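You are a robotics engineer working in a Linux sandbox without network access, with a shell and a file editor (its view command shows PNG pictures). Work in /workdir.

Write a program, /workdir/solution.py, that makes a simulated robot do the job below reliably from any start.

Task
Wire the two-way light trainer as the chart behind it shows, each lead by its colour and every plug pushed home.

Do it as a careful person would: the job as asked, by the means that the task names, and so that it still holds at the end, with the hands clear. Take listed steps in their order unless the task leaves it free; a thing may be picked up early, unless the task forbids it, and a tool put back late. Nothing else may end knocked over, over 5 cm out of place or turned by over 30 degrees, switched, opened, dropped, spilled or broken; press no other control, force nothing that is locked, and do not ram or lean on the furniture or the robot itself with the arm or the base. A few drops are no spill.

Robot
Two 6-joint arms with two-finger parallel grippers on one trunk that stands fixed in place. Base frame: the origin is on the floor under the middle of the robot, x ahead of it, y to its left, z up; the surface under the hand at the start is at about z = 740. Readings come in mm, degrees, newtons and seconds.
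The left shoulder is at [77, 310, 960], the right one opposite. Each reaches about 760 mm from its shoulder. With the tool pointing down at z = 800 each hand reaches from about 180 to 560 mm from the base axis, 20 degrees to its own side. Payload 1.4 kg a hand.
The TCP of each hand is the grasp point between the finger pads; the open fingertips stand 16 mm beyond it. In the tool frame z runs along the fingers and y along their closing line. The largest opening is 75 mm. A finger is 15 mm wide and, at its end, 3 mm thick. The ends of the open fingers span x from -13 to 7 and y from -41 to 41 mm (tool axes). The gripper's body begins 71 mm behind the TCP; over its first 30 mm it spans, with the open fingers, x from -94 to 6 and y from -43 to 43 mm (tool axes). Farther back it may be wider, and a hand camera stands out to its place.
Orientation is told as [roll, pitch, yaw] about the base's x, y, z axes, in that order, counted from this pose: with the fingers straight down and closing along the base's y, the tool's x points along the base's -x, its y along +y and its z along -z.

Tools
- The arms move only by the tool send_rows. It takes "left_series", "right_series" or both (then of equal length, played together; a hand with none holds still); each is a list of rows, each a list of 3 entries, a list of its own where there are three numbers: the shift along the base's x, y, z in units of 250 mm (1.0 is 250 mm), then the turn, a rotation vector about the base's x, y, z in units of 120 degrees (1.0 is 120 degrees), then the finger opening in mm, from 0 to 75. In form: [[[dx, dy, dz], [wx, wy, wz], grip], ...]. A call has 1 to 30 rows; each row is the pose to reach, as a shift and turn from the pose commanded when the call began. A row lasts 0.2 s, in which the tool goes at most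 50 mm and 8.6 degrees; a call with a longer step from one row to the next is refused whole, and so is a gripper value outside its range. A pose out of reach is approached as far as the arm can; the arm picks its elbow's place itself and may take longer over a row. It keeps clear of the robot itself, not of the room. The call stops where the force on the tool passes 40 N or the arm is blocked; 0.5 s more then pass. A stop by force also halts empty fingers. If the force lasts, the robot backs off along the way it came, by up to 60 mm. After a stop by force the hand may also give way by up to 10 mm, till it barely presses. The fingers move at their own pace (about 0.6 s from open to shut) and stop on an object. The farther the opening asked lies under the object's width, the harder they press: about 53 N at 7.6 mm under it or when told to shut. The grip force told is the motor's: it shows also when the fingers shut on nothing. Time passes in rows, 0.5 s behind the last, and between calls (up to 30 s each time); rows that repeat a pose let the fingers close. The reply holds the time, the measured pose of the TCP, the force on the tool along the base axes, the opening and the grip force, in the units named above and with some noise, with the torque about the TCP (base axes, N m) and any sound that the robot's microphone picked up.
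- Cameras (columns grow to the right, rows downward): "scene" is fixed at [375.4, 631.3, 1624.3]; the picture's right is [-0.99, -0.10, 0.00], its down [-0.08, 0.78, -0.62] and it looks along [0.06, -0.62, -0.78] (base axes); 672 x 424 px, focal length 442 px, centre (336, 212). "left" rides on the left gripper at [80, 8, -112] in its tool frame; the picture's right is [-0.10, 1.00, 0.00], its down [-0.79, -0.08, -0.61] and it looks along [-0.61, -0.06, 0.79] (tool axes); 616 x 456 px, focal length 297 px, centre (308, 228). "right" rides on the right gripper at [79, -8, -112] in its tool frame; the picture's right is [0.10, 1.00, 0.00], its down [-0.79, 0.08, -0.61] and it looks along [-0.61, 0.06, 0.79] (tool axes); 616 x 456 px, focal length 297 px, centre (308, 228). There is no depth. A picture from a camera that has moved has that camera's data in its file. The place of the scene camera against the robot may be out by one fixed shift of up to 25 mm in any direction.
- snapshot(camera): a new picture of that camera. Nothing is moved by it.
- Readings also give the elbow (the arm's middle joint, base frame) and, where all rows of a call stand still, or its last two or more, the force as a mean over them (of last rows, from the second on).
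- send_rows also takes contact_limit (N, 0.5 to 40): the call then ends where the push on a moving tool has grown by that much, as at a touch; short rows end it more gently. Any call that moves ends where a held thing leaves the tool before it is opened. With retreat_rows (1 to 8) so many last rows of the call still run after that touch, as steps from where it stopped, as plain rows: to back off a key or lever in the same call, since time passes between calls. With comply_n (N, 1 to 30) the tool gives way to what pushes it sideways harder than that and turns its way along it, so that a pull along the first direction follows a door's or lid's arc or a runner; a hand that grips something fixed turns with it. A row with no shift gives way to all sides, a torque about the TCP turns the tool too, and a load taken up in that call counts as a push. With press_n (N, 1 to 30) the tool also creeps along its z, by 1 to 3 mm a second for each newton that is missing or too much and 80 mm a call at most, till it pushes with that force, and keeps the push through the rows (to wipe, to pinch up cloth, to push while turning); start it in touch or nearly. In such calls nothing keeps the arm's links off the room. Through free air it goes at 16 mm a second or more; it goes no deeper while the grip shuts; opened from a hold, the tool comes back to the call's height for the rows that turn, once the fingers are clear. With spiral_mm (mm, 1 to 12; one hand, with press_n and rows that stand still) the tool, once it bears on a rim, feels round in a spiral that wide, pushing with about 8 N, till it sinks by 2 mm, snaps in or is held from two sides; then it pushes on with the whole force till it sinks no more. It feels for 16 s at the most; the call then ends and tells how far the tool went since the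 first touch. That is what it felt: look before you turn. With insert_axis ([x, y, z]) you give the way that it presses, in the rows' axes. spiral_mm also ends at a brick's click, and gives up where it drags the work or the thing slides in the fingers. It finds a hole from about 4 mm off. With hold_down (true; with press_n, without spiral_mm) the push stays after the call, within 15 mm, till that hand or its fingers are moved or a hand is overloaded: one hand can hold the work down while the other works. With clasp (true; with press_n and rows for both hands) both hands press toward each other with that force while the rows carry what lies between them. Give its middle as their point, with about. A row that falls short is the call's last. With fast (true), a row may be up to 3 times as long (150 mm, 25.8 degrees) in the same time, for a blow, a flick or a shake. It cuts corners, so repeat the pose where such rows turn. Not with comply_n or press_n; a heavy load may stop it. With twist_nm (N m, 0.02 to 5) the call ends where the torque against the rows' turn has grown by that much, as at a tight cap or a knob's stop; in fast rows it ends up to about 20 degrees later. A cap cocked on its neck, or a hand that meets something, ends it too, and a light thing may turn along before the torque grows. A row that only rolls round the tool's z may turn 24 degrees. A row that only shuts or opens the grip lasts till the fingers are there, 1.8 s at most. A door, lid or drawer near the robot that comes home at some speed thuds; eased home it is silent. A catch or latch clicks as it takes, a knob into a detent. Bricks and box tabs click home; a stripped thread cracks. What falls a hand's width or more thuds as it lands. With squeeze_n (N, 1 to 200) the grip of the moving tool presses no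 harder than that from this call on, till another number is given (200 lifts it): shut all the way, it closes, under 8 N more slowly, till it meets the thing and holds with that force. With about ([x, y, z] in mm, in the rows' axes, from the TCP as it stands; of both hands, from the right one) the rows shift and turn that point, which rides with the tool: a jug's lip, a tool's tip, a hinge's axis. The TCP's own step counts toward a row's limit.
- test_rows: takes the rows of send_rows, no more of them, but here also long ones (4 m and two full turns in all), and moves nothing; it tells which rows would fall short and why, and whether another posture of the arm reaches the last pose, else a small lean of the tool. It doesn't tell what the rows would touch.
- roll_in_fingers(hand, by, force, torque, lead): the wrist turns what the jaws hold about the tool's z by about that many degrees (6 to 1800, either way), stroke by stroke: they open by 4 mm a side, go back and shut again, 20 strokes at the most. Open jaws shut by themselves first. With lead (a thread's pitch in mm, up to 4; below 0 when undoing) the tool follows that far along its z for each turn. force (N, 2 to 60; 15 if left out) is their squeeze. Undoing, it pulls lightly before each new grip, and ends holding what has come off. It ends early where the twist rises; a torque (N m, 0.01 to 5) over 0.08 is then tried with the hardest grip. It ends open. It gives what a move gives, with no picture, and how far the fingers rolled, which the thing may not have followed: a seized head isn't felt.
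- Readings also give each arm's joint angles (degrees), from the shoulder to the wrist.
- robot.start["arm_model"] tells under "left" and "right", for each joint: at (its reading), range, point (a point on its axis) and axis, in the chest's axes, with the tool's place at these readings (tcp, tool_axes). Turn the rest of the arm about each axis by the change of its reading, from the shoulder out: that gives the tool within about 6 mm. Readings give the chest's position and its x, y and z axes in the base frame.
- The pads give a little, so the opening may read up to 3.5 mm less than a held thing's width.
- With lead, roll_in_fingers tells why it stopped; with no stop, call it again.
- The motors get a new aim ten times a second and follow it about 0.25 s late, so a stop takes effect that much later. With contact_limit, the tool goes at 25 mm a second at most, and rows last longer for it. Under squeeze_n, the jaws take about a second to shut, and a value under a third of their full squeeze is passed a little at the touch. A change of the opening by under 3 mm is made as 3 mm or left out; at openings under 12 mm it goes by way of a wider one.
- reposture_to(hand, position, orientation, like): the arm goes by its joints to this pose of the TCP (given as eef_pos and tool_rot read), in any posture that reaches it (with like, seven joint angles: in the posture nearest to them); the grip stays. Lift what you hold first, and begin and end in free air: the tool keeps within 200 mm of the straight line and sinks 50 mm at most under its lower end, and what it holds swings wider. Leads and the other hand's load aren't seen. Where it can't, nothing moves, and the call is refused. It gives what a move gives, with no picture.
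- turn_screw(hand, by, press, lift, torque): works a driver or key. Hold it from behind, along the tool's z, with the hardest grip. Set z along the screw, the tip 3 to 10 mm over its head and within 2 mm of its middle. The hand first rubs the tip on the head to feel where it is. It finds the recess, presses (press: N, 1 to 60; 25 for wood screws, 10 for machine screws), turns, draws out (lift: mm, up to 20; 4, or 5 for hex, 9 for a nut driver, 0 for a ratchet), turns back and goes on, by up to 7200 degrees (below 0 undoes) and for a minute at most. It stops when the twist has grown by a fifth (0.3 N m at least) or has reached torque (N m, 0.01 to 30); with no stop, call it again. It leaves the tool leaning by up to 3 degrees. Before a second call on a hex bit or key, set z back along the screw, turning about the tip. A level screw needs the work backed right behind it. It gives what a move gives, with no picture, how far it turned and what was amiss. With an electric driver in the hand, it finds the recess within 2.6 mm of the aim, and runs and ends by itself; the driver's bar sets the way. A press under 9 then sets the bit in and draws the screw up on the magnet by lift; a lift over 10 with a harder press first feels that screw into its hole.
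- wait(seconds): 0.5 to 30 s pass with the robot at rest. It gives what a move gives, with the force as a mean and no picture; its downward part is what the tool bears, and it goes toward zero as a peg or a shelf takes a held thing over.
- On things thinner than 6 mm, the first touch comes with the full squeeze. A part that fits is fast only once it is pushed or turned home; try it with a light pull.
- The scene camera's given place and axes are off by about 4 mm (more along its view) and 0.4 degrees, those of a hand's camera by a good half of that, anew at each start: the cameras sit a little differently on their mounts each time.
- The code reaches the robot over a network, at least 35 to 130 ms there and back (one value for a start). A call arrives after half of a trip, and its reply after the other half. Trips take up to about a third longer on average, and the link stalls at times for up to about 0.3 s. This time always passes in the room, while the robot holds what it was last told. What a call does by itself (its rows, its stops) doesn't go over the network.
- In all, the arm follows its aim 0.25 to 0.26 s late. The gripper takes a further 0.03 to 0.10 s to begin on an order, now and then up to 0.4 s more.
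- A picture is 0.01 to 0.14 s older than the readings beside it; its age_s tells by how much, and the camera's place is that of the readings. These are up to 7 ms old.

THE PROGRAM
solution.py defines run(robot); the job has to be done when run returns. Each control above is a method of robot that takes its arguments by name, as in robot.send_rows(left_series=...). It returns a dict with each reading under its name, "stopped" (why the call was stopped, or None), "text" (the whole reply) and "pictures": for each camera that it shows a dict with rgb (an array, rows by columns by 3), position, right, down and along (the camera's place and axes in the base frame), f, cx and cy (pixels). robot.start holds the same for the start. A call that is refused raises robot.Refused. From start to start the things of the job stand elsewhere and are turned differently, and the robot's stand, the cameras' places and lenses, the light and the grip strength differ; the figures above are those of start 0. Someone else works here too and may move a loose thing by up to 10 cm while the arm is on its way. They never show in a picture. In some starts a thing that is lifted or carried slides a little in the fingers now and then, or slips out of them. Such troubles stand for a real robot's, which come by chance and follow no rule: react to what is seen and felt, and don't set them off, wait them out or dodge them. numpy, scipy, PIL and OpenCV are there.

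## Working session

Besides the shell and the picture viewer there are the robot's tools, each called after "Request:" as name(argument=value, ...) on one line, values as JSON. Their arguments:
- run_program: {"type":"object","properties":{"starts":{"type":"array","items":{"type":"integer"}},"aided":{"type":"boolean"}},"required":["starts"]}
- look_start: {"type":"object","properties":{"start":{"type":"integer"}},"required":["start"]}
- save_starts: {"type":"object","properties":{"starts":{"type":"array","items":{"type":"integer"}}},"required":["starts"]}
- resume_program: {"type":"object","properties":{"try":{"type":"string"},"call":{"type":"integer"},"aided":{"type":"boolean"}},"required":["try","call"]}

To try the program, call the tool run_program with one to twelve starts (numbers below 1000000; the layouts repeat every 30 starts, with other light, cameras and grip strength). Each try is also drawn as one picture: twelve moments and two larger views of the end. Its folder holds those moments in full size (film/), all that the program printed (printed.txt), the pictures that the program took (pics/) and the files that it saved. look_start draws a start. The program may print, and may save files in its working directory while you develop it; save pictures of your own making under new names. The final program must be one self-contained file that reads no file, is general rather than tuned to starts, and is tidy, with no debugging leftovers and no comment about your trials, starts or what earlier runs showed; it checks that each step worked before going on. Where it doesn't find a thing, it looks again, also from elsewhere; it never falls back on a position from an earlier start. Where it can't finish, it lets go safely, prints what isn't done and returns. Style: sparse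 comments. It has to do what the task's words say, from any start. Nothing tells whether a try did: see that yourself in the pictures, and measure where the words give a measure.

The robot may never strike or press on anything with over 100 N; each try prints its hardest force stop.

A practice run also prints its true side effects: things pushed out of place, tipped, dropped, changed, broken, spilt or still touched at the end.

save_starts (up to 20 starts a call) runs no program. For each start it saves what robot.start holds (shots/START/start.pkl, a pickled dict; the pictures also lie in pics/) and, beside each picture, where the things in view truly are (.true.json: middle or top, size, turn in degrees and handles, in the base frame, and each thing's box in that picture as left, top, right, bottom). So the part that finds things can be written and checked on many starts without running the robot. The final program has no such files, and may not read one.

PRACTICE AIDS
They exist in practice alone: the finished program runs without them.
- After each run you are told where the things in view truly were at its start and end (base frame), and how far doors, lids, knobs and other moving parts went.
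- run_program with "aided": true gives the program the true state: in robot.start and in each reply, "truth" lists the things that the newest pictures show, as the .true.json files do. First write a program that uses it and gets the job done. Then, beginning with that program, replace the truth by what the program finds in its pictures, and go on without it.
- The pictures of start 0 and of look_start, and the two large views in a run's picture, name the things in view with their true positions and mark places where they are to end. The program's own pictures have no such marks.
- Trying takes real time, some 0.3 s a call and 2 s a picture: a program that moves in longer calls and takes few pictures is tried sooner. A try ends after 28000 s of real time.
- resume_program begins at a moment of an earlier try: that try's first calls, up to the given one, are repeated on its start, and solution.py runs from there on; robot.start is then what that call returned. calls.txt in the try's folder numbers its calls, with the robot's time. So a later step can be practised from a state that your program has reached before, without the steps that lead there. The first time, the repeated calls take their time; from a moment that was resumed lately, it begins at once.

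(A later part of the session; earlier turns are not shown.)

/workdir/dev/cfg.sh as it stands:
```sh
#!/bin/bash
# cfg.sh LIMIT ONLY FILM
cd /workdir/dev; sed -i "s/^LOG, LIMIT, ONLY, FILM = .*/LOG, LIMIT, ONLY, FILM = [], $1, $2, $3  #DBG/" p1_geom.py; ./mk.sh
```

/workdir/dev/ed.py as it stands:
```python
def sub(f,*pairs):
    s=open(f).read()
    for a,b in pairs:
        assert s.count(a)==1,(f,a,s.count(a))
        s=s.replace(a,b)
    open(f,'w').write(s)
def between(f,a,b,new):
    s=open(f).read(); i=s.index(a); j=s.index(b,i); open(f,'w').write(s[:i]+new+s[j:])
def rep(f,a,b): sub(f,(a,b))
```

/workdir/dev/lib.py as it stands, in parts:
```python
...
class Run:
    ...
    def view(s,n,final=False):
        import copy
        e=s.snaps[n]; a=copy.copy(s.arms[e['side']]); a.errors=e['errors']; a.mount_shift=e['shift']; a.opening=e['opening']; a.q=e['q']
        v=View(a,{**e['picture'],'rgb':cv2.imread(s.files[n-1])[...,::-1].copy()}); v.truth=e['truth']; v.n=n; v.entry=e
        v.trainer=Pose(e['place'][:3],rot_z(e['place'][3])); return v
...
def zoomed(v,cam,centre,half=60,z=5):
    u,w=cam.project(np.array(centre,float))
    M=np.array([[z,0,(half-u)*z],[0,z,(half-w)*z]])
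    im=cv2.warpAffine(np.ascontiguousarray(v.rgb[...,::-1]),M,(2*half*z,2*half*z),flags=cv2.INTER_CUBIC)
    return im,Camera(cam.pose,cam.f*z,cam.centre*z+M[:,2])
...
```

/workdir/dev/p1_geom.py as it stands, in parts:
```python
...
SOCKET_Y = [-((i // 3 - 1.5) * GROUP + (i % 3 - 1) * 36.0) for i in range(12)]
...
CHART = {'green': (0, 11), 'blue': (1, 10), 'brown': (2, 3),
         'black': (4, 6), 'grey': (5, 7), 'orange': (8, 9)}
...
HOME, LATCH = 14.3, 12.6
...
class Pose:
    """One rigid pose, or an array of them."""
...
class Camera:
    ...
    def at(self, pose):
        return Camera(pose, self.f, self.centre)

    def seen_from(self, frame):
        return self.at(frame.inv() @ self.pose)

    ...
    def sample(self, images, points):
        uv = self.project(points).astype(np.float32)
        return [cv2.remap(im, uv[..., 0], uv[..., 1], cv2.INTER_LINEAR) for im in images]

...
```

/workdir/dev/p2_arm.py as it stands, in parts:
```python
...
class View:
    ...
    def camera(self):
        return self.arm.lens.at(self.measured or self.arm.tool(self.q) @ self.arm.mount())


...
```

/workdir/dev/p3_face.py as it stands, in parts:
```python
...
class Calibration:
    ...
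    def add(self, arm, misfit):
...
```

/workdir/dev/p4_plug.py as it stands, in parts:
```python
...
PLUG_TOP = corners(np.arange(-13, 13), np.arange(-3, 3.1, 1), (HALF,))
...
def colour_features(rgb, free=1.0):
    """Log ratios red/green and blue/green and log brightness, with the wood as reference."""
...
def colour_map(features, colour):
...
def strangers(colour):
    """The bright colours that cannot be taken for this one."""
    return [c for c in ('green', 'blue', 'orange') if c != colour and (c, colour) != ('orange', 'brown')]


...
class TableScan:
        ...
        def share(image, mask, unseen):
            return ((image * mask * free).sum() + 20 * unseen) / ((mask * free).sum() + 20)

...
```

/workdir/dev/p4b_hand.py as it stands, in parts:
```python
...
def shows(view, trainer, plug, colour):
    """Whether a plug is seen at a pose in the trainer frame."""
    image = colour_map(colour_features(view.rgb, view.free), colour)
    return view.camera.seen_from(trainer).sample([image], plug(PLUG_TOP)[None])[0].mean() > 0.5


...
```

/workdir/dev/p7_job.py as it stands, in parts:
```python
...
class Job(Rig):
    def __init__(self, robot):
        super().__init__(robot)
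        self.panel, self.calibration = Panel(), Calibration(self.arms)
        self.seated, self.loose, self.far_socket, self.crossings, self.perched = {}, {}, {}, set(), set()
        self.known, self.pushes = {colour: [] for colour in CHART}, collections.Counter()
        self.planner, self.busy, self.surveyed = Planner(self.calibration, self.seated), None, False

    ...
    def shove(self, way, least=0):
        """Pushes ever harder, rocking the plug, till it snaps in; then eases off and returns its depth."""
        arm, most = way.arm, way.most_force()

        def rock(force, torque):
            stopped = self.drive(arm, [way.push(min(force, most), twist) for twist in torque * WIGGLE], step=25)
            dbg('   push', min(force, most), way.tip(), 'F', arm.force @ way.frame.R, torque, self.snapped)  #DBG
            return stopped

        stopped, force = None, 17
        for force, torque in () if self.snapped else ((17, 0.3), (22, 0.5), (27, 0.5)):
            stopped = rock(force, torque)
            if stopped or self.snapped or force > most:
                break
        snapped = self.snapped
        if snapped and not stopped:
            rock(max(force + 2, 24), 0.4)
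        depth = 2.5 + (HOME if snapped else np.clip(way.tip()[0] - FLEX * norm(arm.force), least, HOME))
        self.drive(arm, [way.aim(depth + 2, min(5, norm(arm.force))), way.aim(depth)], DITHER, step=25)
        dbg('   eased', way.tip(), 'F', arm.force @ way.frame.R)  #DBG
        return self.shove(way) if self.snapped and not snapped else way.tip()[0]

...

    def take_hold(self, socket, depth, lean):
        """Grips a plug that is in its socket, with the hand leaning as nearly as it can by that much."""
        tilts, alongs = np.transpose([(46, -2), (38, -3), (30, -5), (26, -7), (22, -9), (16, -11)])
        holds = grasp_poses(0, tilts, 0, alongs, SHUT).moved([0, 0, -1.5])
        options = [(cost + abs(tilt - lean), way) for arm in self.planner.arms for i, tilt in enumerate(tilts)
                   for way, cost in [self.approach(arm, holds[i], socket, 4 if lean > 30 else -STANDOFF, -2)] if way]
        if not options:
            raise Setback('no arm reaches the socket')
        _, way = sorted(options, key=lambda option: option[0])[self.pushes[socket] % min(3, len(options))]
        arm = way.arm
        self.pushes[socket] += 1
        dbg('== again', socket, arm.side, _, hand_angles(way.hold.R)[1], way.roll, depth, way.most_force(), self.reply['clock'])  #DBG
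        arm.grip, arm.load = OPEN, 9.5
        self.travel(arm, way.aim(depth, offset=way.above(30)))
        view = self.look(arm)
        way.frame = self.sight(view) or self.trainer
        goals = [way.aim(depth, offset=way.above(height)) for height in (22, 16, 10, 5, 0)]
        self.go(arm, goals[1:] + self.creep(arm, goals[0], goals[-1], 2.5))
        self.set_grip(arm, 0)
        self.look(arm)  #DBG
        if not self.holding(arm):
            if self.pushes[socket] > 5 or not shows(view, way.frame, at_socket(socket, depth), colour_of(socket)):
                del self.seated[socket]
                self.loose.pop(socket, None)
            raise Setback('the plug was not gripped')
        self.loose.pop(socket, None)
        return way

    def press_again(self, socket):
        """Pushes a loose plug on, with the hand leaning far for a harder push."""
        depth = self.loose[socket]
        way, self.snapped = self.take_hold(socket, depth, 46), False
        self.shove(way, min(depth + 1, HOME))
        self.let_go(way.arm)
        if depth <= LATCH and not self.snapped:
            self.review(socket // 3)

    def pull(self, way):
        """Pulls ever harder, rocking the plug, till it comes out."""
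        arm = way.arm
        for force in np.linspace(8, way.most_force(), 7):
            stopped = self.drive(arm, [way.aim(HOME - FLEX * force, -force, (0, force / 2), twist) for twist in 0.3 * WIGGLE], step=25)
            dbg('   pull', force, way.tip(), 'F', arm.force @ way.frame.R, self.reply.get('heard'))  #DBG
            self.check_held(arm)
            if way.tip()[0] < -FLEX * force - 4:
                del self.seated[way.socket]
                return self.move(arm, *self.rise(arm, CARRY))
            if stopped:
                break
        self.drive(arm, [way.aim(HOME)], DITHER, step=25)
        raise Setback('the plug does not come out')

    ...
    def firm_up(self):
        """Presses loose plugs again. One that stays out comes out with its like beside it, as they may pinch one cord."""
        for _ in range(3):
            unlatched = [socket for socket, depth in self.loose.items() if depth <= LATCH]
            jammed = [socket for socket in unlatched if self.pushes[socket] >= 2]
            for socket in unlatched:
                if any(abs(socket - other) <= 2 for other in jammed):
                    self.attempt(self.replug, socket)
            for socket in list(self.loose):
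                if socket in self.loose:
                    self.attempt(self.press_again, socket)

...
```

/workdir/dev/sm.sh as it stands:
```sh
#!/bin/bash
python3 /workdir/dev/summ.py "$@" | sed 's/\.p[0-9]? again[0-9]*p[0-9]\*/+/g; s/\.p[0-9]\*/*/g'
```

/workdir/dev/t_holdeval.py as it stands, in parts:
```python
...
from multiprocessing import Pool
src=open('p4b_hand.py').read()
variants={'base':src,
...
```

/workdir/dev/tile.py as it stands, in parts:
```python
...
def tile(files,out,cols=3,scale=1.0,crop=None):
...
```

View /workdir/dev/t.png

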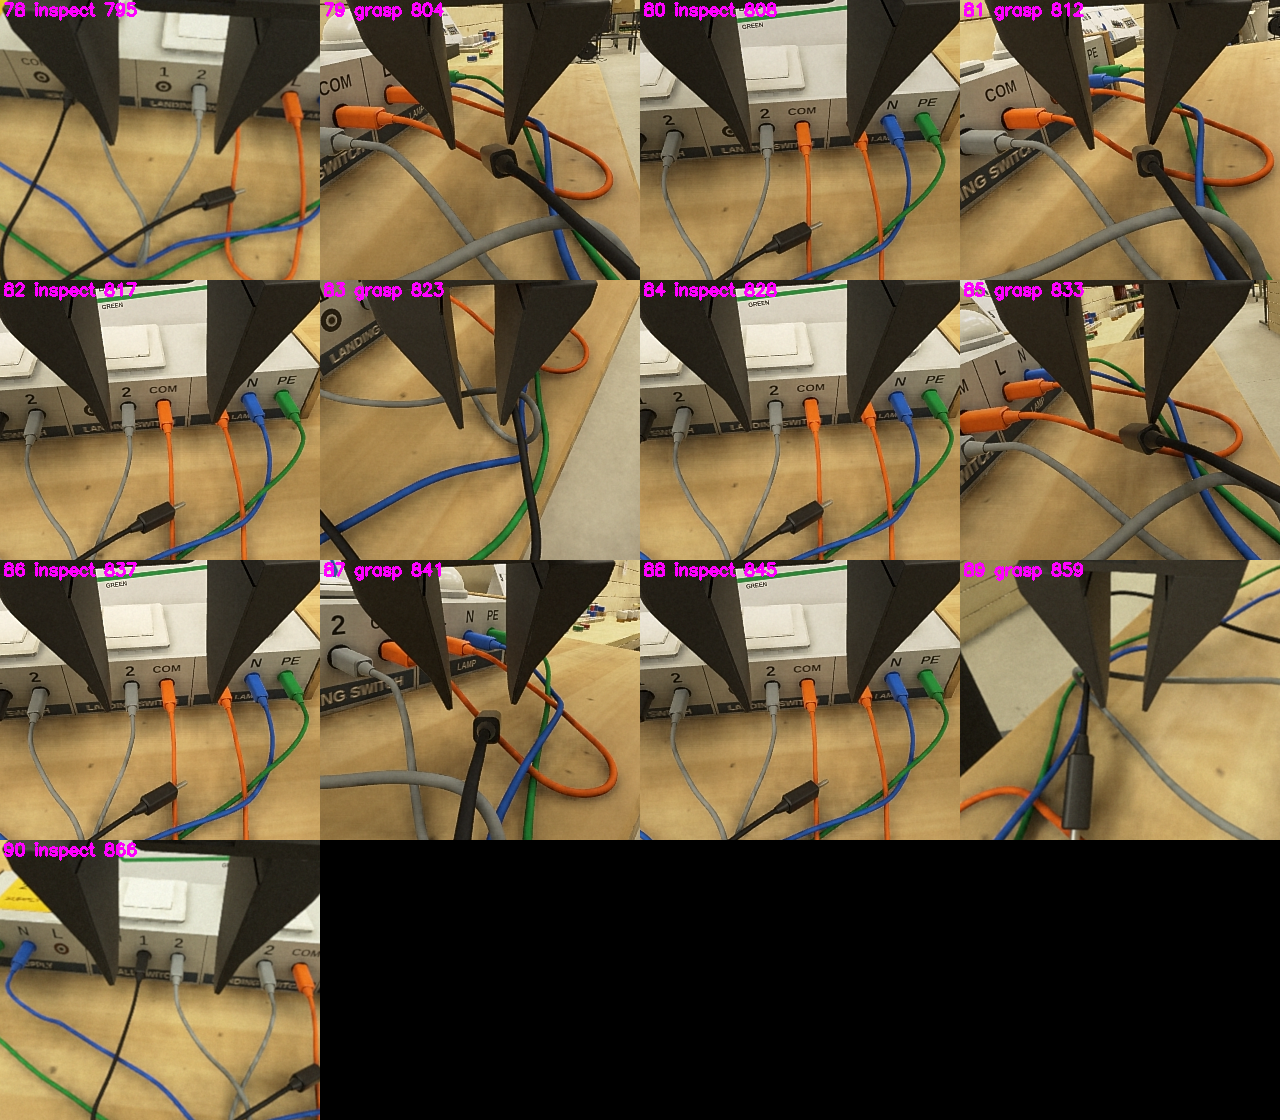

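```bash
cd /workdir/dev && mkdir -p old/b46 && cp p[1-9]*_*.py old/b46/ && python3 - <<'E'
from ed import rep, between
rep('p4b_hand.py','''    """Whether a plug is seen at a pose in the trainer frame."""
    image = colour_map(colour_features(view.rgb, view.free), colour)
    return view.camera.seen_from(trainer).sample([image], plug(PLUG_TOP)[None])[0].mean() > 0.5
''','''    """Whether a plug is seen at a pose in the trainer frame, as far as no other cord covers it."""
    features = colour_features(view.rgb, view.free)
    images = [colour_map(features, c) for c in (colour, *strangers(colour))]
    own, *others = [share.mean() for share in view.camera.seen_from(trainer).sample(images, plug(PLUG_TOP)[None])]
    return own > 0.5 - min(0.6 * sum(others), 0.3)
''')
f='p7_job.py'
rep(f,"self.known, self.pushes = {colour: [] for colour in CHART}, collections.Counter()","self.known, self.pushes, self.latched = {colour: [] for colour in CHART}, collections.Counter(), set()")
rep(f,'''        if snapped and not stopped:
            rock(max(force + 2, 24), 0.4)
''','''        if snapped:
            self.latched.add(way.socket)
            if not stopped:
                rock(max(force + 2, 24), 0.4)
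''')
rep(f,'''                del self.seated[socket]
                self.loose.pop(socket, None)
''','''                self.vacate(socket)
''')
rep(f,'''                del self.seated[way.socket]
''','''                self.vacate(way.socket)
''')
rep(f,'''    def take_hold(self, socket, depth, lean):''','''    def vacate(self, socket):
        del self.seated[socket]
        self.loose.pop(socket, None)
        self.latched.discard(socket)

    def take_hold(self, socket, depth, lean):''')
rep(f,"        if depth <= LATCH and not self.snapped:\n","        if socket not in self.latched:\n")
rep(f,"unlatched = [socket for socket, depth in self.loose.items() if depth <= LATCH]","unlatched = [socket for socket, depth in self.loose.items() if depth <= LATCH and socket not in self.latched]")
E
grep -h "pop" ../runs/04[026]*/dbg.txt ../runs/03[59]*/dbg.txt | grep '!!' | wc -l; grep -h "   pull.*pop" ../runs/04[026]*/dbg.txt ../runs/03[59]*/dbg.txt | wc -l; grep -h '!! [0-9]' ../runs/04[026]*/dbg.txt | awk '{print $NF}' | sort | uniq -c | sort -rn | head; sed -n '/def firm_up/,/def connect/p;/def press_again/,/def pull/p' p7_job.py
cat > t_end.py <<'E'
# t_end.py batch : the last look at the green plugs of each start (logging build)
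from lib import *
ims=[]
for d in sorted(glob.glob('/workdir/runs/%s_*'%sys.argv[1])):
    r=Run(d.split('/')[-1])
    for s in (0,11):
        best=None
        for n,e in r.snaps.items():
            if e['by']=='review' and 'sight' in e and abs(e['sight'][0][1]-SOCKET_Y[s])<90: best=n
        v=r.view(best); cam=v.camera.seen_from(v.trainer).at(Pose(*r.snaps[best]['sight'][:2]))
        im,_=zoomed(v,cam,[-12,SOCKET_Y[s]*0.93,0],half=53,z=2); im=im[::-1,::-1].copy()
        cv2.putText(im,f"{d[-3:]} s{s}",(3,15),0,0.55,(255,0,255),2); ims.append(im)
tile(ims,'t.png',6,1.0)
E
python3 t_end.py 046
```

```text
21
21
    441 snap
     27 None
     14 pop
      4 thud
    def press_again(self, socket):
        """Pushes a loose plug on, with the hand leaning far for a harder push."""
        depth = self.loose[socket]
        way, self.snapped = self.take_hold(socket, depth, 46), False
        self.shove(way, min(depth + 1, HOME))
        self.let_go(way.arm)
        if socket not in self.latched:
            self.review(socket // 3)

    def pull(self, way):
    def firm_up(self):
        """Presses loose plugs again. One that stays out comes out with its like beside it, as they may pinch one cord."""
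        for _ in range(3):
            unlatched = [socket for socket, depth in self.loose.items() if depth <= LATCH and socket not in self.latched]
            jammed = [socket for socket in unlatched if self.pushes[socket] >= 2]
            for socket in unlatched:
                if any(abs(socket - other) <= 2 for other in jammed):
                    self.attempt(self.replug, socket)
            for socket in list(self.loose):
                if socket in self.loose:
                    self.attempt(self.press_again, socket)

    def connect(self):
```

View /workdir/dev/t.png

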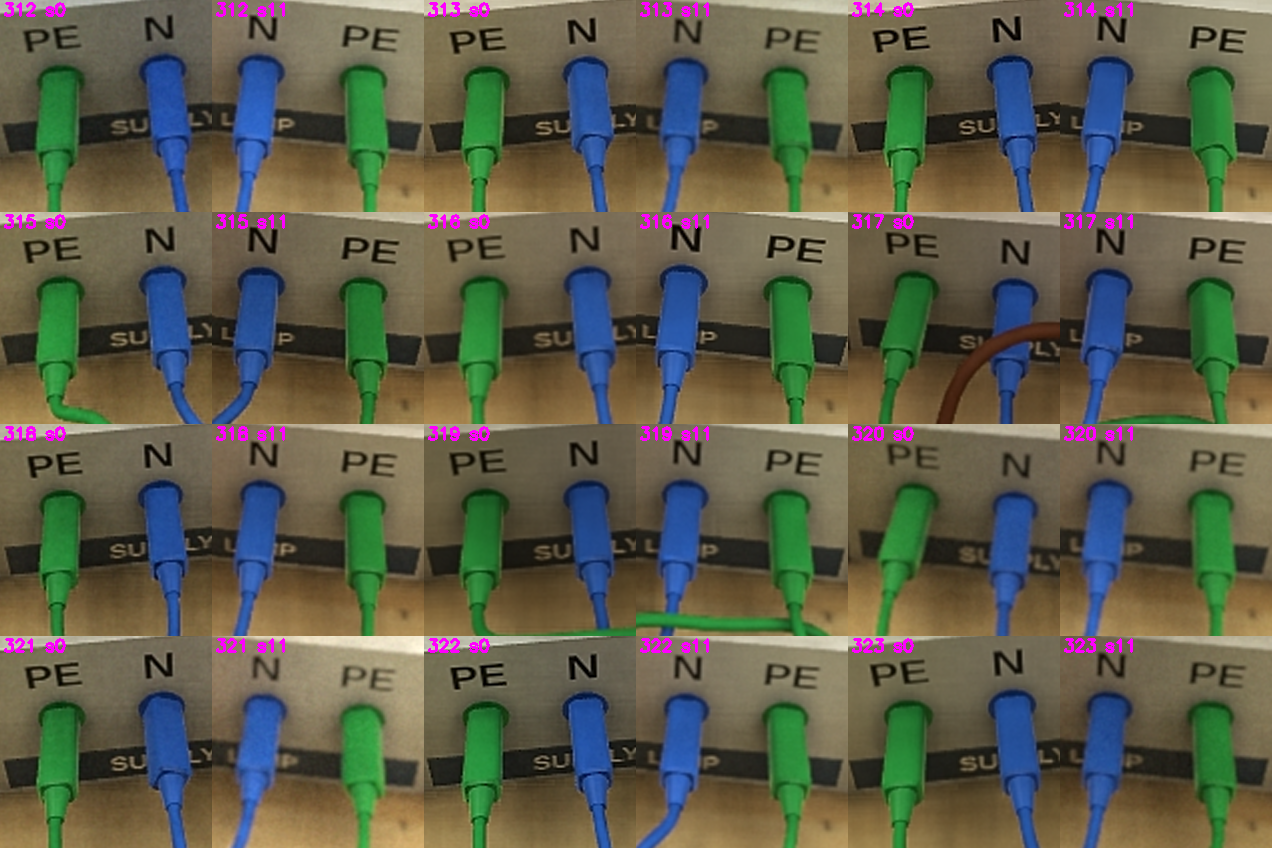

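```bash
cd /workdir/dev && python3 - <<'E'
from ed import rep
rep('p7_job.py',"        if socket not in self.latched:\n            self.review","        if depth <= LATCH and socket not in self.latched:\n            self.review")
E
./cfg.sh 3000 "()" False
```

```text
2032 ../solution.py
```

Request:
run_program(starts=[324,325,326,327,328,329,330,331,332,333,358,359])

```text
start 324: the program ran to its end; ended at 939 s after 583 calls; force stops 0; side effects: none; picture: runs/047_start324/film.png
truly, at the start (base frame, mm): brown patch lead middle [607.0, 471.0, 743.0]; brown plug middle [634.0, 369.0, 746.0], turned -178.0 degrees; brown plug middle [588.0, 367.0, 746.0], turned -178.0 degrees; black patch lead middle [534.0, -421.0, 743.0]; black plug middle [508.0, -319.0, 746.0], turned 1.0 degrees; black plug middle [554.0, -318.0, 746.0], turned 1.0 degrees; grey patch lead middle [527.0, 454.0, 743.0]; grey plug middle [520.0, 348.0, 746.0], turned 164.0 degrees; grey plug middle [476.0, 361.0, 746.0], turned 164.0 degrees; orange patch lead middle [460.0, -304.0, 743.0]; orange plug middle [411.0, -220.0, 746.0], turned 26.0 degrees; orange plug middle [421.0, -206.0, 746.0], turned 37.0 degrees; blue patch lead middle [362.0, -161.0, 742.0]; blue plug middle [339.0, -8.0, 746.0], turned 0.0 degrees; blue plug middle [385.0, -8.0, 746.0], turned 0.0 degrees; green patch lead middle [390.0, 369.0, 742.0]
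truly, at the end (base frame, mm): brown patch lead middle [363.0, 156.0, 762.0]; brown plug middle [463.0, 183.0, 780.0], turned -90.0 degrees; brown plug middle [463.0, 129.0, 780.0], turned -90.0 degrees; black patch lead middle [370.0, 40.0, 766.0]; black plug middle [463.0, 3.0, 780.0], turned 130.0 degrees; black plug middle [463.0, 93.0, 780.0], turned -90.0 degrees; grey patch lead middle [362.0, 16.0, 770.0]; grey plug middle [463.0, 57.0, 780.0], turned -90.0 degrees; grey plug middle [463.0, -33.0, 780.0], turned -90.0 degrees; orange patch lead middle [365.0, -84.0, 762.0]; orange plug middle [463.0, -69.0, 780.0], turned -90.0 degrees; orange plug middle [463.0, -123.0, 780.0], turned -90.0 degrees; blue patch lead middle [362.0, 23.0, 758.0]; blue plug middle [463.0, 219.0, 780.0], turned -90.0 degrees; blue plug middle [463.0, -159.0, 780.0], turned -90.0 degrees; green patch lead middle [356.0, 30.0, 756.0]
All plugs are home.

start 325: the program ran to its end; ended at 1056 s after 665 calls; force stops 1, the hardest at 40 N; side effects: none; picture: runs/047_start325/film.png
truly, at the start (base frame, mm): brown patch lead middle [569.0, 538.0, 743.0]; black patch lead middle [707.0, -227.0, 743.0]; black plug middle [647.0, -140.0, 746.0], turned 22.0 degrees; black plug middle [690.0, -123.0, 746.0], turned 22.0 degrees; grey patch lead middle [397.0, 546.0, 743.0]; grey plug middle [453.0, 456.0, 746.0], turned -161.0 degrees; grey plug middle [409.0, 441.0, 746.0], turned -161.0 degrees; orange patch lead middle [516.0, -274.0, 743.0]; orange plug middle [489.0, -172.0, 746.0], turned 2.0 degrees; orange plug middle [535.0, -170.0, 746.0], turned 2.0 degrees; blue patch lead middle [338.0, -95.0, 742.0]; blue plug middle [349.0, 59.0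, 746.0], turned -13.0 degrees; blue plug middle [394.0, 49.0, 746.0], turned -13.0 degrees; green patch lead middle [430.0, 343.0, 744.0]; green plug middle [449.0, 174.0, 746.0], turned 156.0 degrees; green plug middle [407.0, 192.0, 746.0], turned 156.0 degrees
truly, at the end (base frame, mm): brown patch lead middle [363.0, 256.0, 762.0]; brown plug middle [463.0, 283.0, 780.0], turned -90.0 degrees; brown plug middle [463.0, 229.0, 780.0], turned -90.0 degrees; black patch lead middle [372.0, 148.0, 764.0]; black plug middle [463.0, 103.0, 780.0], turned -90.0 degrees; black plug middle [463.0, 193.0, 780.0], turned -90.0 degrees; grey patch lead middle [369.0, 123.0, 760.0]; grey plug middle [463.0, 157.0, 780.0], turned -90.0 degrees; grey plug middle [463.0, 67.0, 780.0], turned -90.0 degrees; orange patch lead middle [363.0, 5.0, 762.0]; orange plug middle [463.0, 31.0, 780.0], turned -90.0 degrees; orange plug middle [463.0, -23.0, 780.0], turned -90.0 degrees; blue patch lead middle [356.0, 130.0, 757.0]; blue plug middle [463.0, 319.0, 780.0], turned -90.0 degrees; blue plug middle [463.0, -59.0, 780.0], turned -90.0 degrees; green patch lead middle [351.0, 124.0, 756.0]
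All plugs are home.

start 326: the program ran to its end; ended at 855 s after 544 calls; force stops 0; side effects: none; picture: runs/047_start326/film.png
truly, at the start (base frame, mm): brown patch lead middle [576.0, 328.0, 744.0]; brown plug middle [629.0, 233.0, 746.0], turned -162.0 degrees; brown plug middle [587.0, 227.0, 746.0], turned -159.0 degrees; black patch lead middle [574.0, -563.0, 743.0]; black plug middle [603.0, -461.0, 746.0], turned -29.0 degrees; black plug middle [644.0, -483.0, 746.0], turned -29.0 degrees; grey patch lead middle [527.0, 284.0, 744.0]; grey plug middle [519.0, 179.0, 746.0], turned 162.0 degrees; grey plug middle [475.0, 193.0, 746.0], turned 162.0 degrees; orange patch lead middle [504.0, -441.0, 743.0]; orange plug middle [462.0, -347.0, 746.0], turned 17.0 degrees; orange plug middle [506.0, -334.0, 746.0], turned 17.0 degrees; blue patch lead middle [450.0, -361.0, 742.0]; blue plug middle [431.0, -208.0, 746.0], turned -2.0 degrees; blue plug middle [477.0, -209.0, 746.0], turned -2.0 degrees; green patch lead middle [401.0, 254.0, 742.0]
truly, at the end (base frame, mm): brown patch lead middle [412.0, 9.0, 770.0]; brown plug middle [513.0, -21.0, 780.0], turned -90.0 degrees; brown plug middle [513.0, 33.0, 780.0], turned 90.0 degrees; black patch lead middle [419.0, -103.0, 766.0]; black plug middle [513.0, -147.0, 780.0], turned -90.0 degrees; black plug middle [513.0, -57.0, 780.0], turned 13.0 degrees; grey patch lead middle [423.0, -127.0, 770.0]; grey plug middle [513.0, -183.0, 780.0], turned -90.0 degrees; grey plug middle [513.0, -93.0, 780.0], turned -90.0 degrees; orange patch lead middle [413.0, -247.0, 769.0]; orange plug middle [513.0, -273.0, 780.0], turned -90.0 degrees; orange plug middle [513.0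, -219.0, 780.0], turned 90.0 degrees; blue patch lead middle [407.0, -117.0, 758.0]; blue plug middle [513.0, 69.0, 780.0], turned -90.0 degrees; blue plug middle [513.0, -309.0, 780.0], turned -90.0 degrees; green patch lead middle [410.0, -113.0, 759.0]
All plugs are home.

start 327: the program ran to its end; ended at 963 s after 603 calls; force stops 0; side effects: none; picture: runs/047_start327/film.png
truly, at the start (base frame, mm): brown patch lead middle [677.0, 391.0, 743.0]; brown plug middle [704.0, 288.0, 746.0], turned -178.0 degrees; brown plug middle [658.0, 287.0, 746.0], turned -178.0 degrees; black patch lead middle [707.0, -405.0, 743.0]; black plug middle [644.0, -320.0, 746.0], turned 24.0 degrees; black plug middle [686.0, -301.0, 746.0], turned 24.0 degrees; grey patch lead middle [428.0, 378.0, 743.0]; grey plug middle [504.0, 304.0, 746.0], turned -147.0 degrees; grey plug middle [465.0, 279.0, 746.0], turned -147.0 degrees; orange patch lead middle [543.0, -451.0, 743.0]; orange plug middle [467.0, -380.0, 746.0], turned 34.0 degrees; orange plug middle [505.0, -353.0, 746.0], turned 35.0 degrees; blue patch lead middle [392.0, -253.0, 742.0]; blue plug middle [388.0, -98.0, 746.0], turned -7.0 degrees; blue plug middle [434.0, -103.0, 746.0], turned -7.0 degrees; green patch lead middle [396.0, 220.0, 742.0]
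truly, at the end (base frame, mm): brown patch lead middle [413.0, 106.0, 762.0]; brown plug middle [513.0, 133.0, 780.0], turned -90.0 degrees; brown plug middle [513.0, 79.0, 780.0], turned -90.0 degrees; black patch lead middle [418.0, 3.0, 768.0]; black plug middle [513.0, -47.0, 780.0], turned -90.0 degrees; black plug middle [513.0, 43.0, 780.0], turned 47.0 degrees; grey patch lead middle [413.0, -38.0, 763.0]; grey plug middle [513.0, 7.0, 780.0], turned -90.0 degrees; grey plug middle [513.0, -83.0, 780.0], turned -90.0 degrees; orange patch lead middle [415.0, -150.0, 768.0]; orange plug middle [513.0, -173.0, 780.0], turned -44.0 degrees; orange plug middle [513.0, -119.0, 780.0], turned -90.0 degrees; blue patch lead middle [409.0, -24.0, 754.0]; blue plug middle [513.0, 169.0, 780.0], turned -90.0 degrees; blue plug middle [513.0, -209.0, 780.0], turned -90.0 degrees; green patch lead middle [406.0, -20.0, 757.0]
All plugs are home.

start 328: the program ran to its end; ended at 1175 s after 750 calls; force stops 0; side effects: none; picture: runs/047_start328/film.png
truly, at the start (base frame, mm): brown patch lead middle [693.0, 255.0, 743.0]; black patch lead middle [636.0, -570.0, 743.0]; black plug middle [595.0, -473.0, 746.0], turned 10.0 degrees; black plug middle [640.0, -464.0, 746.0], turned 10.0 degrees; grey patch lead middle [507.0, 303.0, 743.0]; grey plug middle [491.0, 199.0, 746.0], turned 159.0 degrees; grey plug middle [448.0, 215.0, 746.0], turned 159.0 degrees; orange patch lead middle [490.0, -537.0, 743.0]; orange plug middle [472.0, -433.0, 746.0], turned -3.0 degrees; orange plug middle [518.0, -435.0, 746.0], turned -3.0 degrees; blue patch lead middle [298.0, -451.0, 739.0]; blue plug middle [353.0, -307.0, 746.0], turned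 -29.0 degrees; blue plug middle [393.0, -329.0, 746.0], turned -29.0 degrees; green patch lead middle [409.0, 158.0, 742.0]; green plug middle [425.0, -11.0, 746.0], turned 177.0 degrees; green plug middle [379.0, -9.0, 746.0], turned 177.0 degrees
truly, at the end (base frame, mm): brown patch lead middle [363.0, 6.0, 762.0]; brown plug middle [463.0, 33.0, 780.0], turned -90.0 degrees; brown plug middle [463.0, -21.0, 780.0], turned -90.0 degrees; black patch lead middle [364.0, -116.0, 767.0]; black plug middle [463.0, -57.0, 780.0], turned -90.0 degrees; black plug middle [463.0, -147.0, 780.0], turned -90.0 degrees; grey patch lead middle [367.0, -132.0, 768.0]; grey plug middle [463.0, -183.0, 780.0], turned -120.0 degrees; grey plug middle [463.0, -93.0, 780.0], turned -90.0 degrees; orange patch lead middle [368.0, -244.0, 764.0]; orange plug middle [463.0, -273.0, 780.0], turned -90.0 degrees; orange plug middle [463.0, -219.0, 780.0], turned -90.0 degrees; blue patch lead middle [366.0, -124.0, 760.0]; blue plug middle [463.0, 69.0, 780.0], turned -90.0 degrees; blue plug middle [463.0, -309.0, 780.0], turned -90.0 degrees; green patch lead middle [390.0, -126.0, 766.0]
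All plugs are home.

start 329: the program ran to its end; ended at 1404 s after 847 calls; force stops 1, the hardest at 40 N; side effects: none; picture: runs/047_start329/film.png
truly, at the start (base frame, mm): brown patch lead middle [542.0, 493.0, 743.0]; brown plug middle [502.0, 396.0, 746.0], turned 170.0 degrees; black patch lead middle [526.0, -435.0, 743.0]; black plug middle [525.0, -329.0, 746.0], turned -13.0 degrees; black plug middle [570.0, -339.0, 746.0], turned -13.0 degrees; grey patch lead middle [334.0, 388.0, 744.0]; grey plug middle [363.0, 281.0, 746.0], turned -178.0 degrees; grey plug middle [294.0, 290.0, 746.0], turned 175.0 degrees; orange patch lead middle [393.0, -324.0, 744.0]; orange plug middle [370.0, -226.0, 746.0], turned -4.0 degrees; orange plug middle [416.0, -218.0, 746.0], turned -2.0 degrees; blue patch lead middle [404.0, -313.0, 742.0]; blue plug middle [382.0, -159.0, 746.0], turned 1.0 degrees; blue plug middle [432.0, -161.0, 746.0], turned -1.0 degrees; green patch lead middle [310.0, 264.0, 742.0]; green plug middle [363.0, 108.0, 746.0], turned -173.0 degrees
truly, at the end (base frame, mm): brown patch lead middle [368.0, 136.0, 770.0]; brown plug middle [463.0, 129.0, 780.0], turned -90.0 degrees; brown plug middle [463.0, 183.0, 780.0], turned 90.0 degrees; black patch lead middle [364.0, 53.0, 770.0]; black plug middle [463.0, 3.0, 780.0], turned -90.0 degrees; black plug middle [463.0, 93.0, 780.0], turned 90.0 degrees; grey patch lead middle [369.0, 17.0, 767.0]; grey plug middle [463.0, -33.0, 780.0], turned 160.0 degrees; grey plug middle [463.0, 57.0, 780.0], turned -90.0 degrees; orange patch lead middle [363.0, -92.0, 763.0]; orange plug middle [463.0, -69.0, 780.0], turned -90.0 degrees; orange plug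 middle [463.0, -123.0, 780.0], turned -90.0 degrees; blue patch lead middle [372.0, 12.0, 768.0]; blue plug middle [463.0, 219.0, 780.0], turned -91.0 degrees; blue plug middle [463.0, -159.0, 780.0], turned -90.0 degrees; green patch lead middle [359.0, 29.0, 759.0]
All plugs are home.

start 330: the program ran to its end; ended at 1183 s after 708 calls; force stops 0; side effects: none; picture: runs/047_start330/film.png
truly, at the start (base frame, mm): brown patch lead middle [591.0, 377.0, 743.0]; brown plug middle [645.0, 285.0, 746.0], turned -162.0 degrees; brown plug middle [601.0, 272.0, 746.0], turned -162.0 degrees; black patch lead middle [707.0, -410.0, 743.0]; black plug middle [631.0, -336.0, 746.0], turned 33.0 degrees; black plug middle [670.0, -311.0, 746.0], turned 33.0 degrees; grey patch lead middle [441.0, 335.0, 743.0]; grey plug middle [451.0, 230.0, 746.0], turned 173.0 degrees; grey plug middle [405.0, 235.0, 746.0], turned 173.0 degrees; orange patch lead middle [432.0, -529.0, 743.0]; orange plug middle [429.0, -424.0, 746.0], turned -11.0 degrees; orange plug middle [474.0, -432.0, 746.0], turned -11.0 degrees; blue patch lead middle [347.0, -427.0, 742.0]; blue plug middle [360.0, -273.0, 746.0], turned -13.0 degrees; blue plug middle [404.0, -283.0, 746.0], turned -13.0 degrees; green patch lead middle [366.0, 242.0, 742.0]
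truly, at the end (base frame, mm): brown patch lead middle [363.0, 56.0, 761.0]; brown plug middle [463.0, 83.0, 780.0], turned -90.0 degrees; brown plug middle [463.0, 29.0, 780.0], turned -90.0 degrees; black patch lead middle [370.0, -47.0, 772.0]; black plug middle [463.0, -7.0, 780.0], turned 90.0 degrees; black plug middle [463.0, -97.0, 780.0], turned -97.0 degrees; grey patch lead middle [370.0, -92.0, 766.0]; grey plug middle [463.0, -133.0, 780.0], turned -6.0 degrees; grey plug middle [463.0, -43.0, 780.0], turned -90.0 degrees; orange patch lead middle [363.0, -199.0, 769.0]; orange plug middle [463.0, -223.0, 780.0], turned 90.0 degrees; orange plug middle [463.0, -169.0, 780.0], turned -90.0 degrees; blue patch lead middle [358.0, -70.0, 753.0]; blue plug middle [463.0, 119.0, 780.0], turned -90.0 degrees; blue plug middle [463.0, -259.0, 780.0], turned -90.0 degrees; green patch lead middle [357.0, -69.0, 757.0]
All plugs are home.

start 331: the program ran to its end; ended at 1123 s after 683 calls; force stops 0; side effects: none; picture: runs/047_start331/film.png
truly, at the start (base frame, mm): brown patch lead middle [626.0, 291.0, 743.0]; brown plug middle [628.0, 186.0, 746.0], turned 169.0 degrees; brown plug middle [583.0, 195.0, 746.0], turned 169.0 degrees; black patch lead middle [624.0, -629.0, 743.0]; black plug middle [563.0, -542.0, 746.0], turned 22.0 degrees; black plug middle [605.0, -525.0, 746.0], turned 22.0 degrees; grey patch lead middle [554.0, 257.0, 743.0]; grey plug middle [491.0, 172.0, 746.0], turned 156.0 degrees; orange patch lead middle [537.0, -571.0, 743.0]; orange plug middle [501.0, -476.0, 746.0], turned 16.0 degrees; orange plug middle [545.0, -463.0, 746.0], turned 16.0 degrees; blue patch lead middle [458.0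, -474.0, 742.0]; blue plug middle [398.0, -331.0, 746.0], turned 14.0 degrees; blue plug middle [442.0, -320.0, 746.0], turned 14.0 degrees; green patch lead middle [419.0, 51.0, 742.0]; green plug middle [418.0, -119.0, 746.0], turned 172.0 degrees
truly, at the end (base frame, mm): brown patch lead middle [413.0, -44.0, 762.0]; brown plug middle [513.0, -17.0, 780.0], turned -90.0 degrees; brown plug middle [513.0, -71.0, 780.0], turned -90.0 degrees; black patch lead middle [419.0, -152.0, 765.0]; black plug middle [513.0, -197.0, 780.0], turned -90.0 degrees; black plug middle [513.0, -107.0, 780.0], turned -40.0 degrees; grey patch lead middle [423.0, -176.0, 768.0]; grey plug middle [513.0, -233.0, 780.0], turned -90.0 degrees; grey plug middle [513.0, -143.0, 780.0], turned -90.0 degrees; orange patch lead middle [415.0, -297.0, 773.0]; orange plug middle [513.0, -323.0, 780.0], turned -90.0 degrees; orange plug middle [513.0, -269.0, 780.0], turned 47.0 degrees; blue patch lead middle [403.0, -171.0, 757.0]; blue plug middle [513.0, 19.0, 780.0], turned -90.0 degrees; blue plug middle [513.0, -359.0, 780.0], turned -90.0 degrees; green patch lead middle [407.0, -175.0, 757.0]
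All plugs are home.

start 332: the program ran to its end; ended at 929 s after 570 calls; force stops 0; side effects: none; picture: runs/047_start332/film.png
truly, at the start (base frame, mm): brown patch lead middle [714.0, 418.0, 743.0]; brown plug middle [721.0, 313.0, 746.0], turned 171.0 degrees; brown plug middle [676.0, 320.0, 746.0], turned 171.0 degrees; black patch lead middle [665.0, -444.0, 743.0]; black plug middle [659.0, -338.0, 746.0], turned -9.0 degrees; black plug middle [704.0, -346.0, 746.0], turned -9.0 degrees; grey patch lead middle [457.0, 354.0, 743.0]; grey plug middle [499.0, 257.0, 746.0], turned -169.0 degrees; grey plug middle [454.0, 248.0, 746.0], turned -169.0 degrees; orange patch lead middle [536.0, -492.0, 743.0]; orange plug middle [489.0, -397.0, 746.0], turned 14.0 degrees; orange plug middle [533.0, -386.0, 746.0], turned 14.0 degrees; blue patch lead middle [425.0, -364.0, 742.0]; blue plug middle [369.0, -220.0, 746.0], turned 13.0 degrees; blue plug middle [414.0, -210.0, 746.0], turned 13.0 degrees; green patch lead middle [364.0, 319.0, 742.0]
truly, at the end (base frame, mm): brown patch lead middle [413.0, 106.0, 761.0]; brown plug middle [513.0, 133.0, 780.0], turned -90.0 degrees; brown plug middle [513.0, 79.0, 780.0], turned -90.0 degrees; black patch lead middle [413.0, -2.0, 763.0]; black plug middle [513.0, 43.0, 780.0], turned -90.0 degrees; black plug middle [513.0, -47.0, 780.0], turned -90.0 degrees; grey patch lead middle [422.0, -39.0, 763.0]; grey plug middle [513.0, -83.0, 780.0], turned -90.0 degrees; grey plug middle [513.0, 7.0, 780.0], turned -90.0 degrees; orange patch lead middle [416.0, -150.0, 767.0]; orange plug middle [513.0, -173.0, 780.0], turned 100.0 degrees; orange plug middle [513.0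, -119.0, 780.0], turned -90.0 degrees; blue patch lead middle [406.0, -21.0, 755.0]; blue plug middle [513.0, 169.0, 780.0], turned -90.0 degrees; blue plug middle [513.0, -209.0, 780.0], turned -90.0 degrees; green patch lead middle [408.0, -19.0, 755.0]
All plugs are home.

start 333: the program ran to its end; ended at 1024 s after 637 calls; force stops 0; side effects: none; picture: runs/047_start333/film.png
truly, at the start (base frame, mm): brown patch lead middle [625.0, 293.0, 743.0]; black patch lead middle [577.0, -521.0, 743.0]; black plug middle [573.0, -416.0, 746.0], turned -11.0 degrees; black plug middle [618.0, -424.0, 746.0], turned -11.0 degrees; grey patch lead middle [530.0, 287.0, 744.0]; grey plug middle [558.0, 183.0, 746.0], turned -178.0 degrees; grey plug middle [514.0, 184.0, 746.0], turned -177.0 degrees; orange patch lead middle [497.0, -568.0, 743.0]; orange plug middle [483.0, -464.0, 746.0], turned -4.0 degrees; orange plug middle [529.0, -467.0, 746.0], turned -4.0 degrees; blue patch lead middle [376.0, -380.0, 742.0]; blue plug middle [368.0, -225.0, 746.0], turned -5.0 degrees; blue plug middle [414.0, -229.0, 746.0], turned -5.0 degrees; green patch lead middle [461.0, 247.0, 743.0]; green plug middle [444.0, 81.0, 746.0], turned 166.0 degrees; green plug middle [398.0, 86.0, 746.0], turned 165.0 degrees
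truly, at the end (base frame, mm): brown patch lead middle [413.0, 6.0, 762.0]; brown plug middle [513.0, 33.0, 780.0], turned -90.0 degrees; brown plug middle [513.0, -21.0, 780.0], turned -90.0 degrees; black patch lead middle [412.0, -104.0, 767.0]; black plug middle [513.0, -57.0, 780.0], turned -90.0 degrees; black plug middle [513.0, -147.0, 780.0], turned -90.0 degrees; grey patch lead middle [433.0, -177.0, 765.0]; grey plug middle [513.0, -93.0, 780.0], turned -90.0 degrees; grey plug middle [513.0, -183.0, 780.0], turned -90.0 degrees; orange patch lead middle [415.0, -249.0, 768.0]; orange plug middle [513.0, -273.0, 780.0], turned 147.0 degrees; orange plug middle [513.0, -219.0, 780.0], turned -90.0 degrees; blue patch lead middle [412.0, -114.0, 755.0]; blue plug middle [513.0, 69.0, 780.0], turned -90.0 degrees; blue plug middle [513.0, -309.0, 780.0], turned -90.0 degrees; green patch lead middle [405.0, -118.0, 755.0]
All plugs are home.

start 358: the program ran to its end; ended at 1094 s after 681 calls; force stops 0; side effects: none; picture: runs/047_start358/film.png
truly, at the start (base frame, mm): brown patch lead middle [693.0, 255.0, 743.0]; brown plug middle [660.0, 154.0, 746.0], turned 149.0 degrees; brown plug middle [621.0, 178.0, 746.0], turned 149.0 degrees; black patch lead middle [636.0, -570.0, 743.0]; black plug middle [595.0, -473.0, 746.0], turned 10.0 degrees; black plug middle [640.0, -464.0, 746.0], turned 10.0 degrees; grey patch lead middle [507.0, 303.0, 743.0]; grey plug middle [491.0, 199.0, 746.0], turned 159.0 degrees; grey plug middle [448.0, 215.0, 746.0], turned 159.0 degrees; orange patch lead middle [490.0, -537.0, 743.0]; orange plug middle [472.0, -433.0, 746.0], turned -3.0 degrees; orange plug middle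 [518.0, -435.0, 746.0], turned -3.0 degrees; blue patch lead middle [298.0, -451.0, 739.0]; blue plug middle [353.0, -307.0, 746.0], turned -29.0 degrees; blue plug middle [393.0, -329.0, 746.0], turned -29.0 degrees; green patch lead middle [409.0, 158.0, 742.0]
truly, at the end (base frame, mm): brown patch lead middle [363.0, 6.0, 762.0]; brown plug middle [463.0, 33.0, 780.0], turned -90.0 degrees; brown plug middle [463.0, -21.0, 780.0], turned -90.0 degrees; black patch lead middle [364.0, -106.0, 763.0]; black plug middle [463.0, -57.0, 780.0], turned -91.0 degrees; black plug middle [463.0, -147.0, 780.0], turned -90.0 degrees; grey patch lead middle [374.0, -144.0, 761.0]; grey plug middle [463.0, -183.0, 780.0], turned -90.0 degrees; grey plug middle [463.0, -93.0, 780.0], turned -90.0 degrees; orange patch lead middle [366.0, -249.0, 766.0]; orange plug middle [463.0, -273.0, 780.0], turned 150.0 degrees; orange plug middle [463.0, -219.0, 780.0], turned -90.0 degrees; blue patch lead middle [355.0, -126.0, 755.0]; blue plug middle [463.0, 69.0, 780.0], turned -90.0 degrees; blue plug middle [463.0, -309.0, 780.0], turned -90.0 degrees; green patch lead middle [363.0, -114.0, 756.0]
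All plugs are home.

start 359: the program ran to its end; ended at 961 s after 591 calls; force stops 0; side effects: none; picture: runs/047_start359/film.png
truly, at the start (base frame, mm): brown patch lead middle [542.0, 493.0, 743.0]; brown plug middle [548.0, 388.0, 746.0], turned 170.0 degrees; brown plug middle [502.0, 396.0, 746.0], turned 170.0 degrees; black patch lead middle [526.0, -435.0, 743.0]; black plug middle [525.0, -329.0, 746.0], turned -13.0 degrees; black plug middle [570.0, -339.0, 746.0], turned -13.0 degrees; grey patch lead middle [334.0, 388.0, 744.0]; grey plug middle [363.0, 281.0, 746.0], turned -178.0 degrees; grey plug middle [294.0, 290.0, 746.0], turned 175.0 degrees; orange patch lead middle [393.0, -324.0, 744.0]; orange plug middle [370.0, -226.0, 746.0], turned -4.0 degrees; orange plug middle [416.0, -218.0, 746.0], turned -2.0 degrees; blue patch lead middle [404.0, -313.0, 742.0]; blue plug middle [382.0, -159.0, 746.0], turned 1.0 degrees; blue plug middle [432.0, -161.0, 746.0], turned -1.0 degrees; green patch lead middle [310.0, 264.0, 742.0]
truly, at the end (base frame, mm): brown patch lead middle [365.0, 159.0, 767.0]; brown plug middle [463.0, 129.0, 780.0], turned -90.0 degrees; brown plug middle [463.0, 183.0, 780.0], turned 75.0 degrees; black patch lead middle [363.0, 52.0, 772.0]; black plug middle [463.0, 3.0, 780.0], turned -90.0 degrees; black plug middle [463.0, 93.0, 780.0], turned 90.0 degrees; grey patch lead middle [369.0, 20.0, 767.0]; grey plug middle [463.0, -33.0, 780.0], turned -168.0 degrees; grey plug middle [463.0, 57.0, 780.0], turned -90.0 degrees; orange patch lead middle [367.0, -94.0, 765.0]; orange plug middle [463.0, -123.0, 780.0], turned 85.0 degrees; orange plug middle [463.0, -69.0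, 780.0], turned -90.0 degrees; blue patch lead middle [362.0, 26.0, 755.0]; blue plug middle [463.0, 219.0, 780.0], turned -90.0 degrees; blue plug middle [463.0, -159.0, 780.0], turned -90.0 degrees; green patch lead middle [359.0, 34.0, 755.0]
All plugs are home.
```

```bash
cd /workdir/dev && ./sm.sh 047; grep -l BUG ../runs/047*/dbg.txt
```

```text
start324:  |blu 60s10r* |grn 123s0l* |blu 180s1r* |grn 236s11rtT 263s11r* |bla 321s4r* 409s6l* |gry 457s5l+ 561s7l* |bro 607s3l+ 704s2l+ |ora 770s8rtT 798s8r* 877s9r* END 939.2 [] 
start325:  |grn 58s11l* |blu 121s10r* 167s1l+ |gry 242s7l* 315s5l+ |grn 381tT!CAUGHT 420s0l* |bla 465t!EMPTY 510s6r+ 616s4l* |bro 666s3l+ 772s2l+ |ora 840s8r* 915s9l+ g10=1.6 again10p3? END 1055.8 [] 
start326:  |blu 56s10r* |grn 104s0l* 166s11r+ |ora 245s9r* 326s8r+ |blu 395s1rtT 417s1l* |bla 471s6r* 548s4r* |gry 592s5l* 660s7r* |bro 712s3l* 788s2l* END 855.1 [] 
start327:  |grn 61s0l* |blu 110s10r* 165s1r* |gry 213s7l+ 316s5l.+ |grn 394s11rR!STRAY 428s11r* |bla 488s6r* 583s4l+ |bro 660s3l* 747s2l* |ora 792s8r+ 893s9r* END 962.8 [] 
start328:  |grn 57s0l* |blu 115s10r* |grn 166s11r+ |blu 241s1r* |bla 297s4r* 374s6r* |gry 416s5l+ 521s7r* |bro 568s3l+ 683s2r+ |ora 770s8r* 845s9r..........R!NOPIN 976s9rR!CAUGHT 1007s9rR!CAUGHT 1030s9rR!CAUGHT 1060s9r* g4=1.4 again4p3? END 1174.6 [] 
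start329:  |gry 59s5l!NOTTHERE 70s5l!NOTTHERE 81s5l* 149s7l* |grn 204s0l* |blu 259s10r* |bro 319s3l* 393s2l* |grn 439s11l* |ora 493s9rt 524s9r* 605s8r!NOTTHERE 614s8r!NOTTHERE 633s8r!NOTTHERE 652s8rt!NOTTHERE 672s8rR 710s8r+ |blu 801s1lt!CAUGHT 833s1lR!STRAY 868s1lt!STAND 905s1lt 952s1lR~!HELD 986s1l!NOTTHERE 995 again10~* 1084s1l* |bla 1138s6r* 1214s4r!NOTTHERE 1232s4lt 1261s4r!STAND 1282s4lR!CAUGHT 1316s4r!STAND 1336s4l* END 1403.7 [] 
start330:  |grn 63s0l+ |blu 156s10r* |grn 207s11lR 253s11r* |blu 312s1r* |bla 373s4rt!REACH 408s4rtR 476s4l!NOTTHERE 495s4l.p3? again4!the plug was not gripped again4!the plug was not gripped again4!the plug was not gripped 627s4l* 708s6l* |gry 770s5l* 852s7r* |bro 902s3l* 996s2l* |ora 1044s8r* 1116s9r* END 1182.6 [] 
start331:  |grn 65s0l* |blu 124s10r* |grn 185s11r+ |ora 264s9r+ 364s8r* |blu 413t again10* 523s1r* |bla 567s4rR 625s6r* 695s4r+ |gry 778s5l* 853s7r+ |bro 934s3l* 1023s2r+ END 1123.0 [] 
start332:  |grn 57s0l* |blu 103s10r* |grn 154s11r* |blu 215s1l+ |bla 290s4r+ 404s6l* |gry 457s5l* 533s7r+ |bro 615s3l+ 721s2l* |ora 768s8r* 838s9r+ END 929.5 [] 
start333:  |blu 58s10r..* |grn 133s0l* |blu 193s1r* |gry 246s7l* 328s5r* |grn 379s11lR 420s11rR!CAUGHT 453s11rtT!CAUGHT 488s11r!STAND 503s11r+ |bla 570s6r* 656s4l* |bro 709s3l* 788s2l* |ora 840s8r+ 934s9r+ END 1023.5 [] 
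start358:  |grn 57s0l* |blu 120s10r* 172s1r* |gry 226s5l* 299s7r+ |grn 373s11rtT 402s11r* |bla 452s4r* 535s6r!NOTTHERE 559s6rtT!CAUGHT 600s6r!NOTTHERE 610s6r!NOTTHERE 620s6r+ |bro 690s3l+ 799s2l* |ora 851s8r+ 947s9r+ g1=1.2 g4=2.1 again1p3? again4p3? END 1093.9 [] 
start359:  |gry 61s5l!NOTTHERE 72s5l!NOTTHERE 82s5l* 151s7l* |grn 201s0l* |blu 249s10r* |grn 304s11r+ |ora 385s8r..* 476s9l* |blu 531s1ltT 568s1l* |bla 632s6r* 710s4r+ |bro 797s3l* 873s2l+ END 960.9 [] 
```

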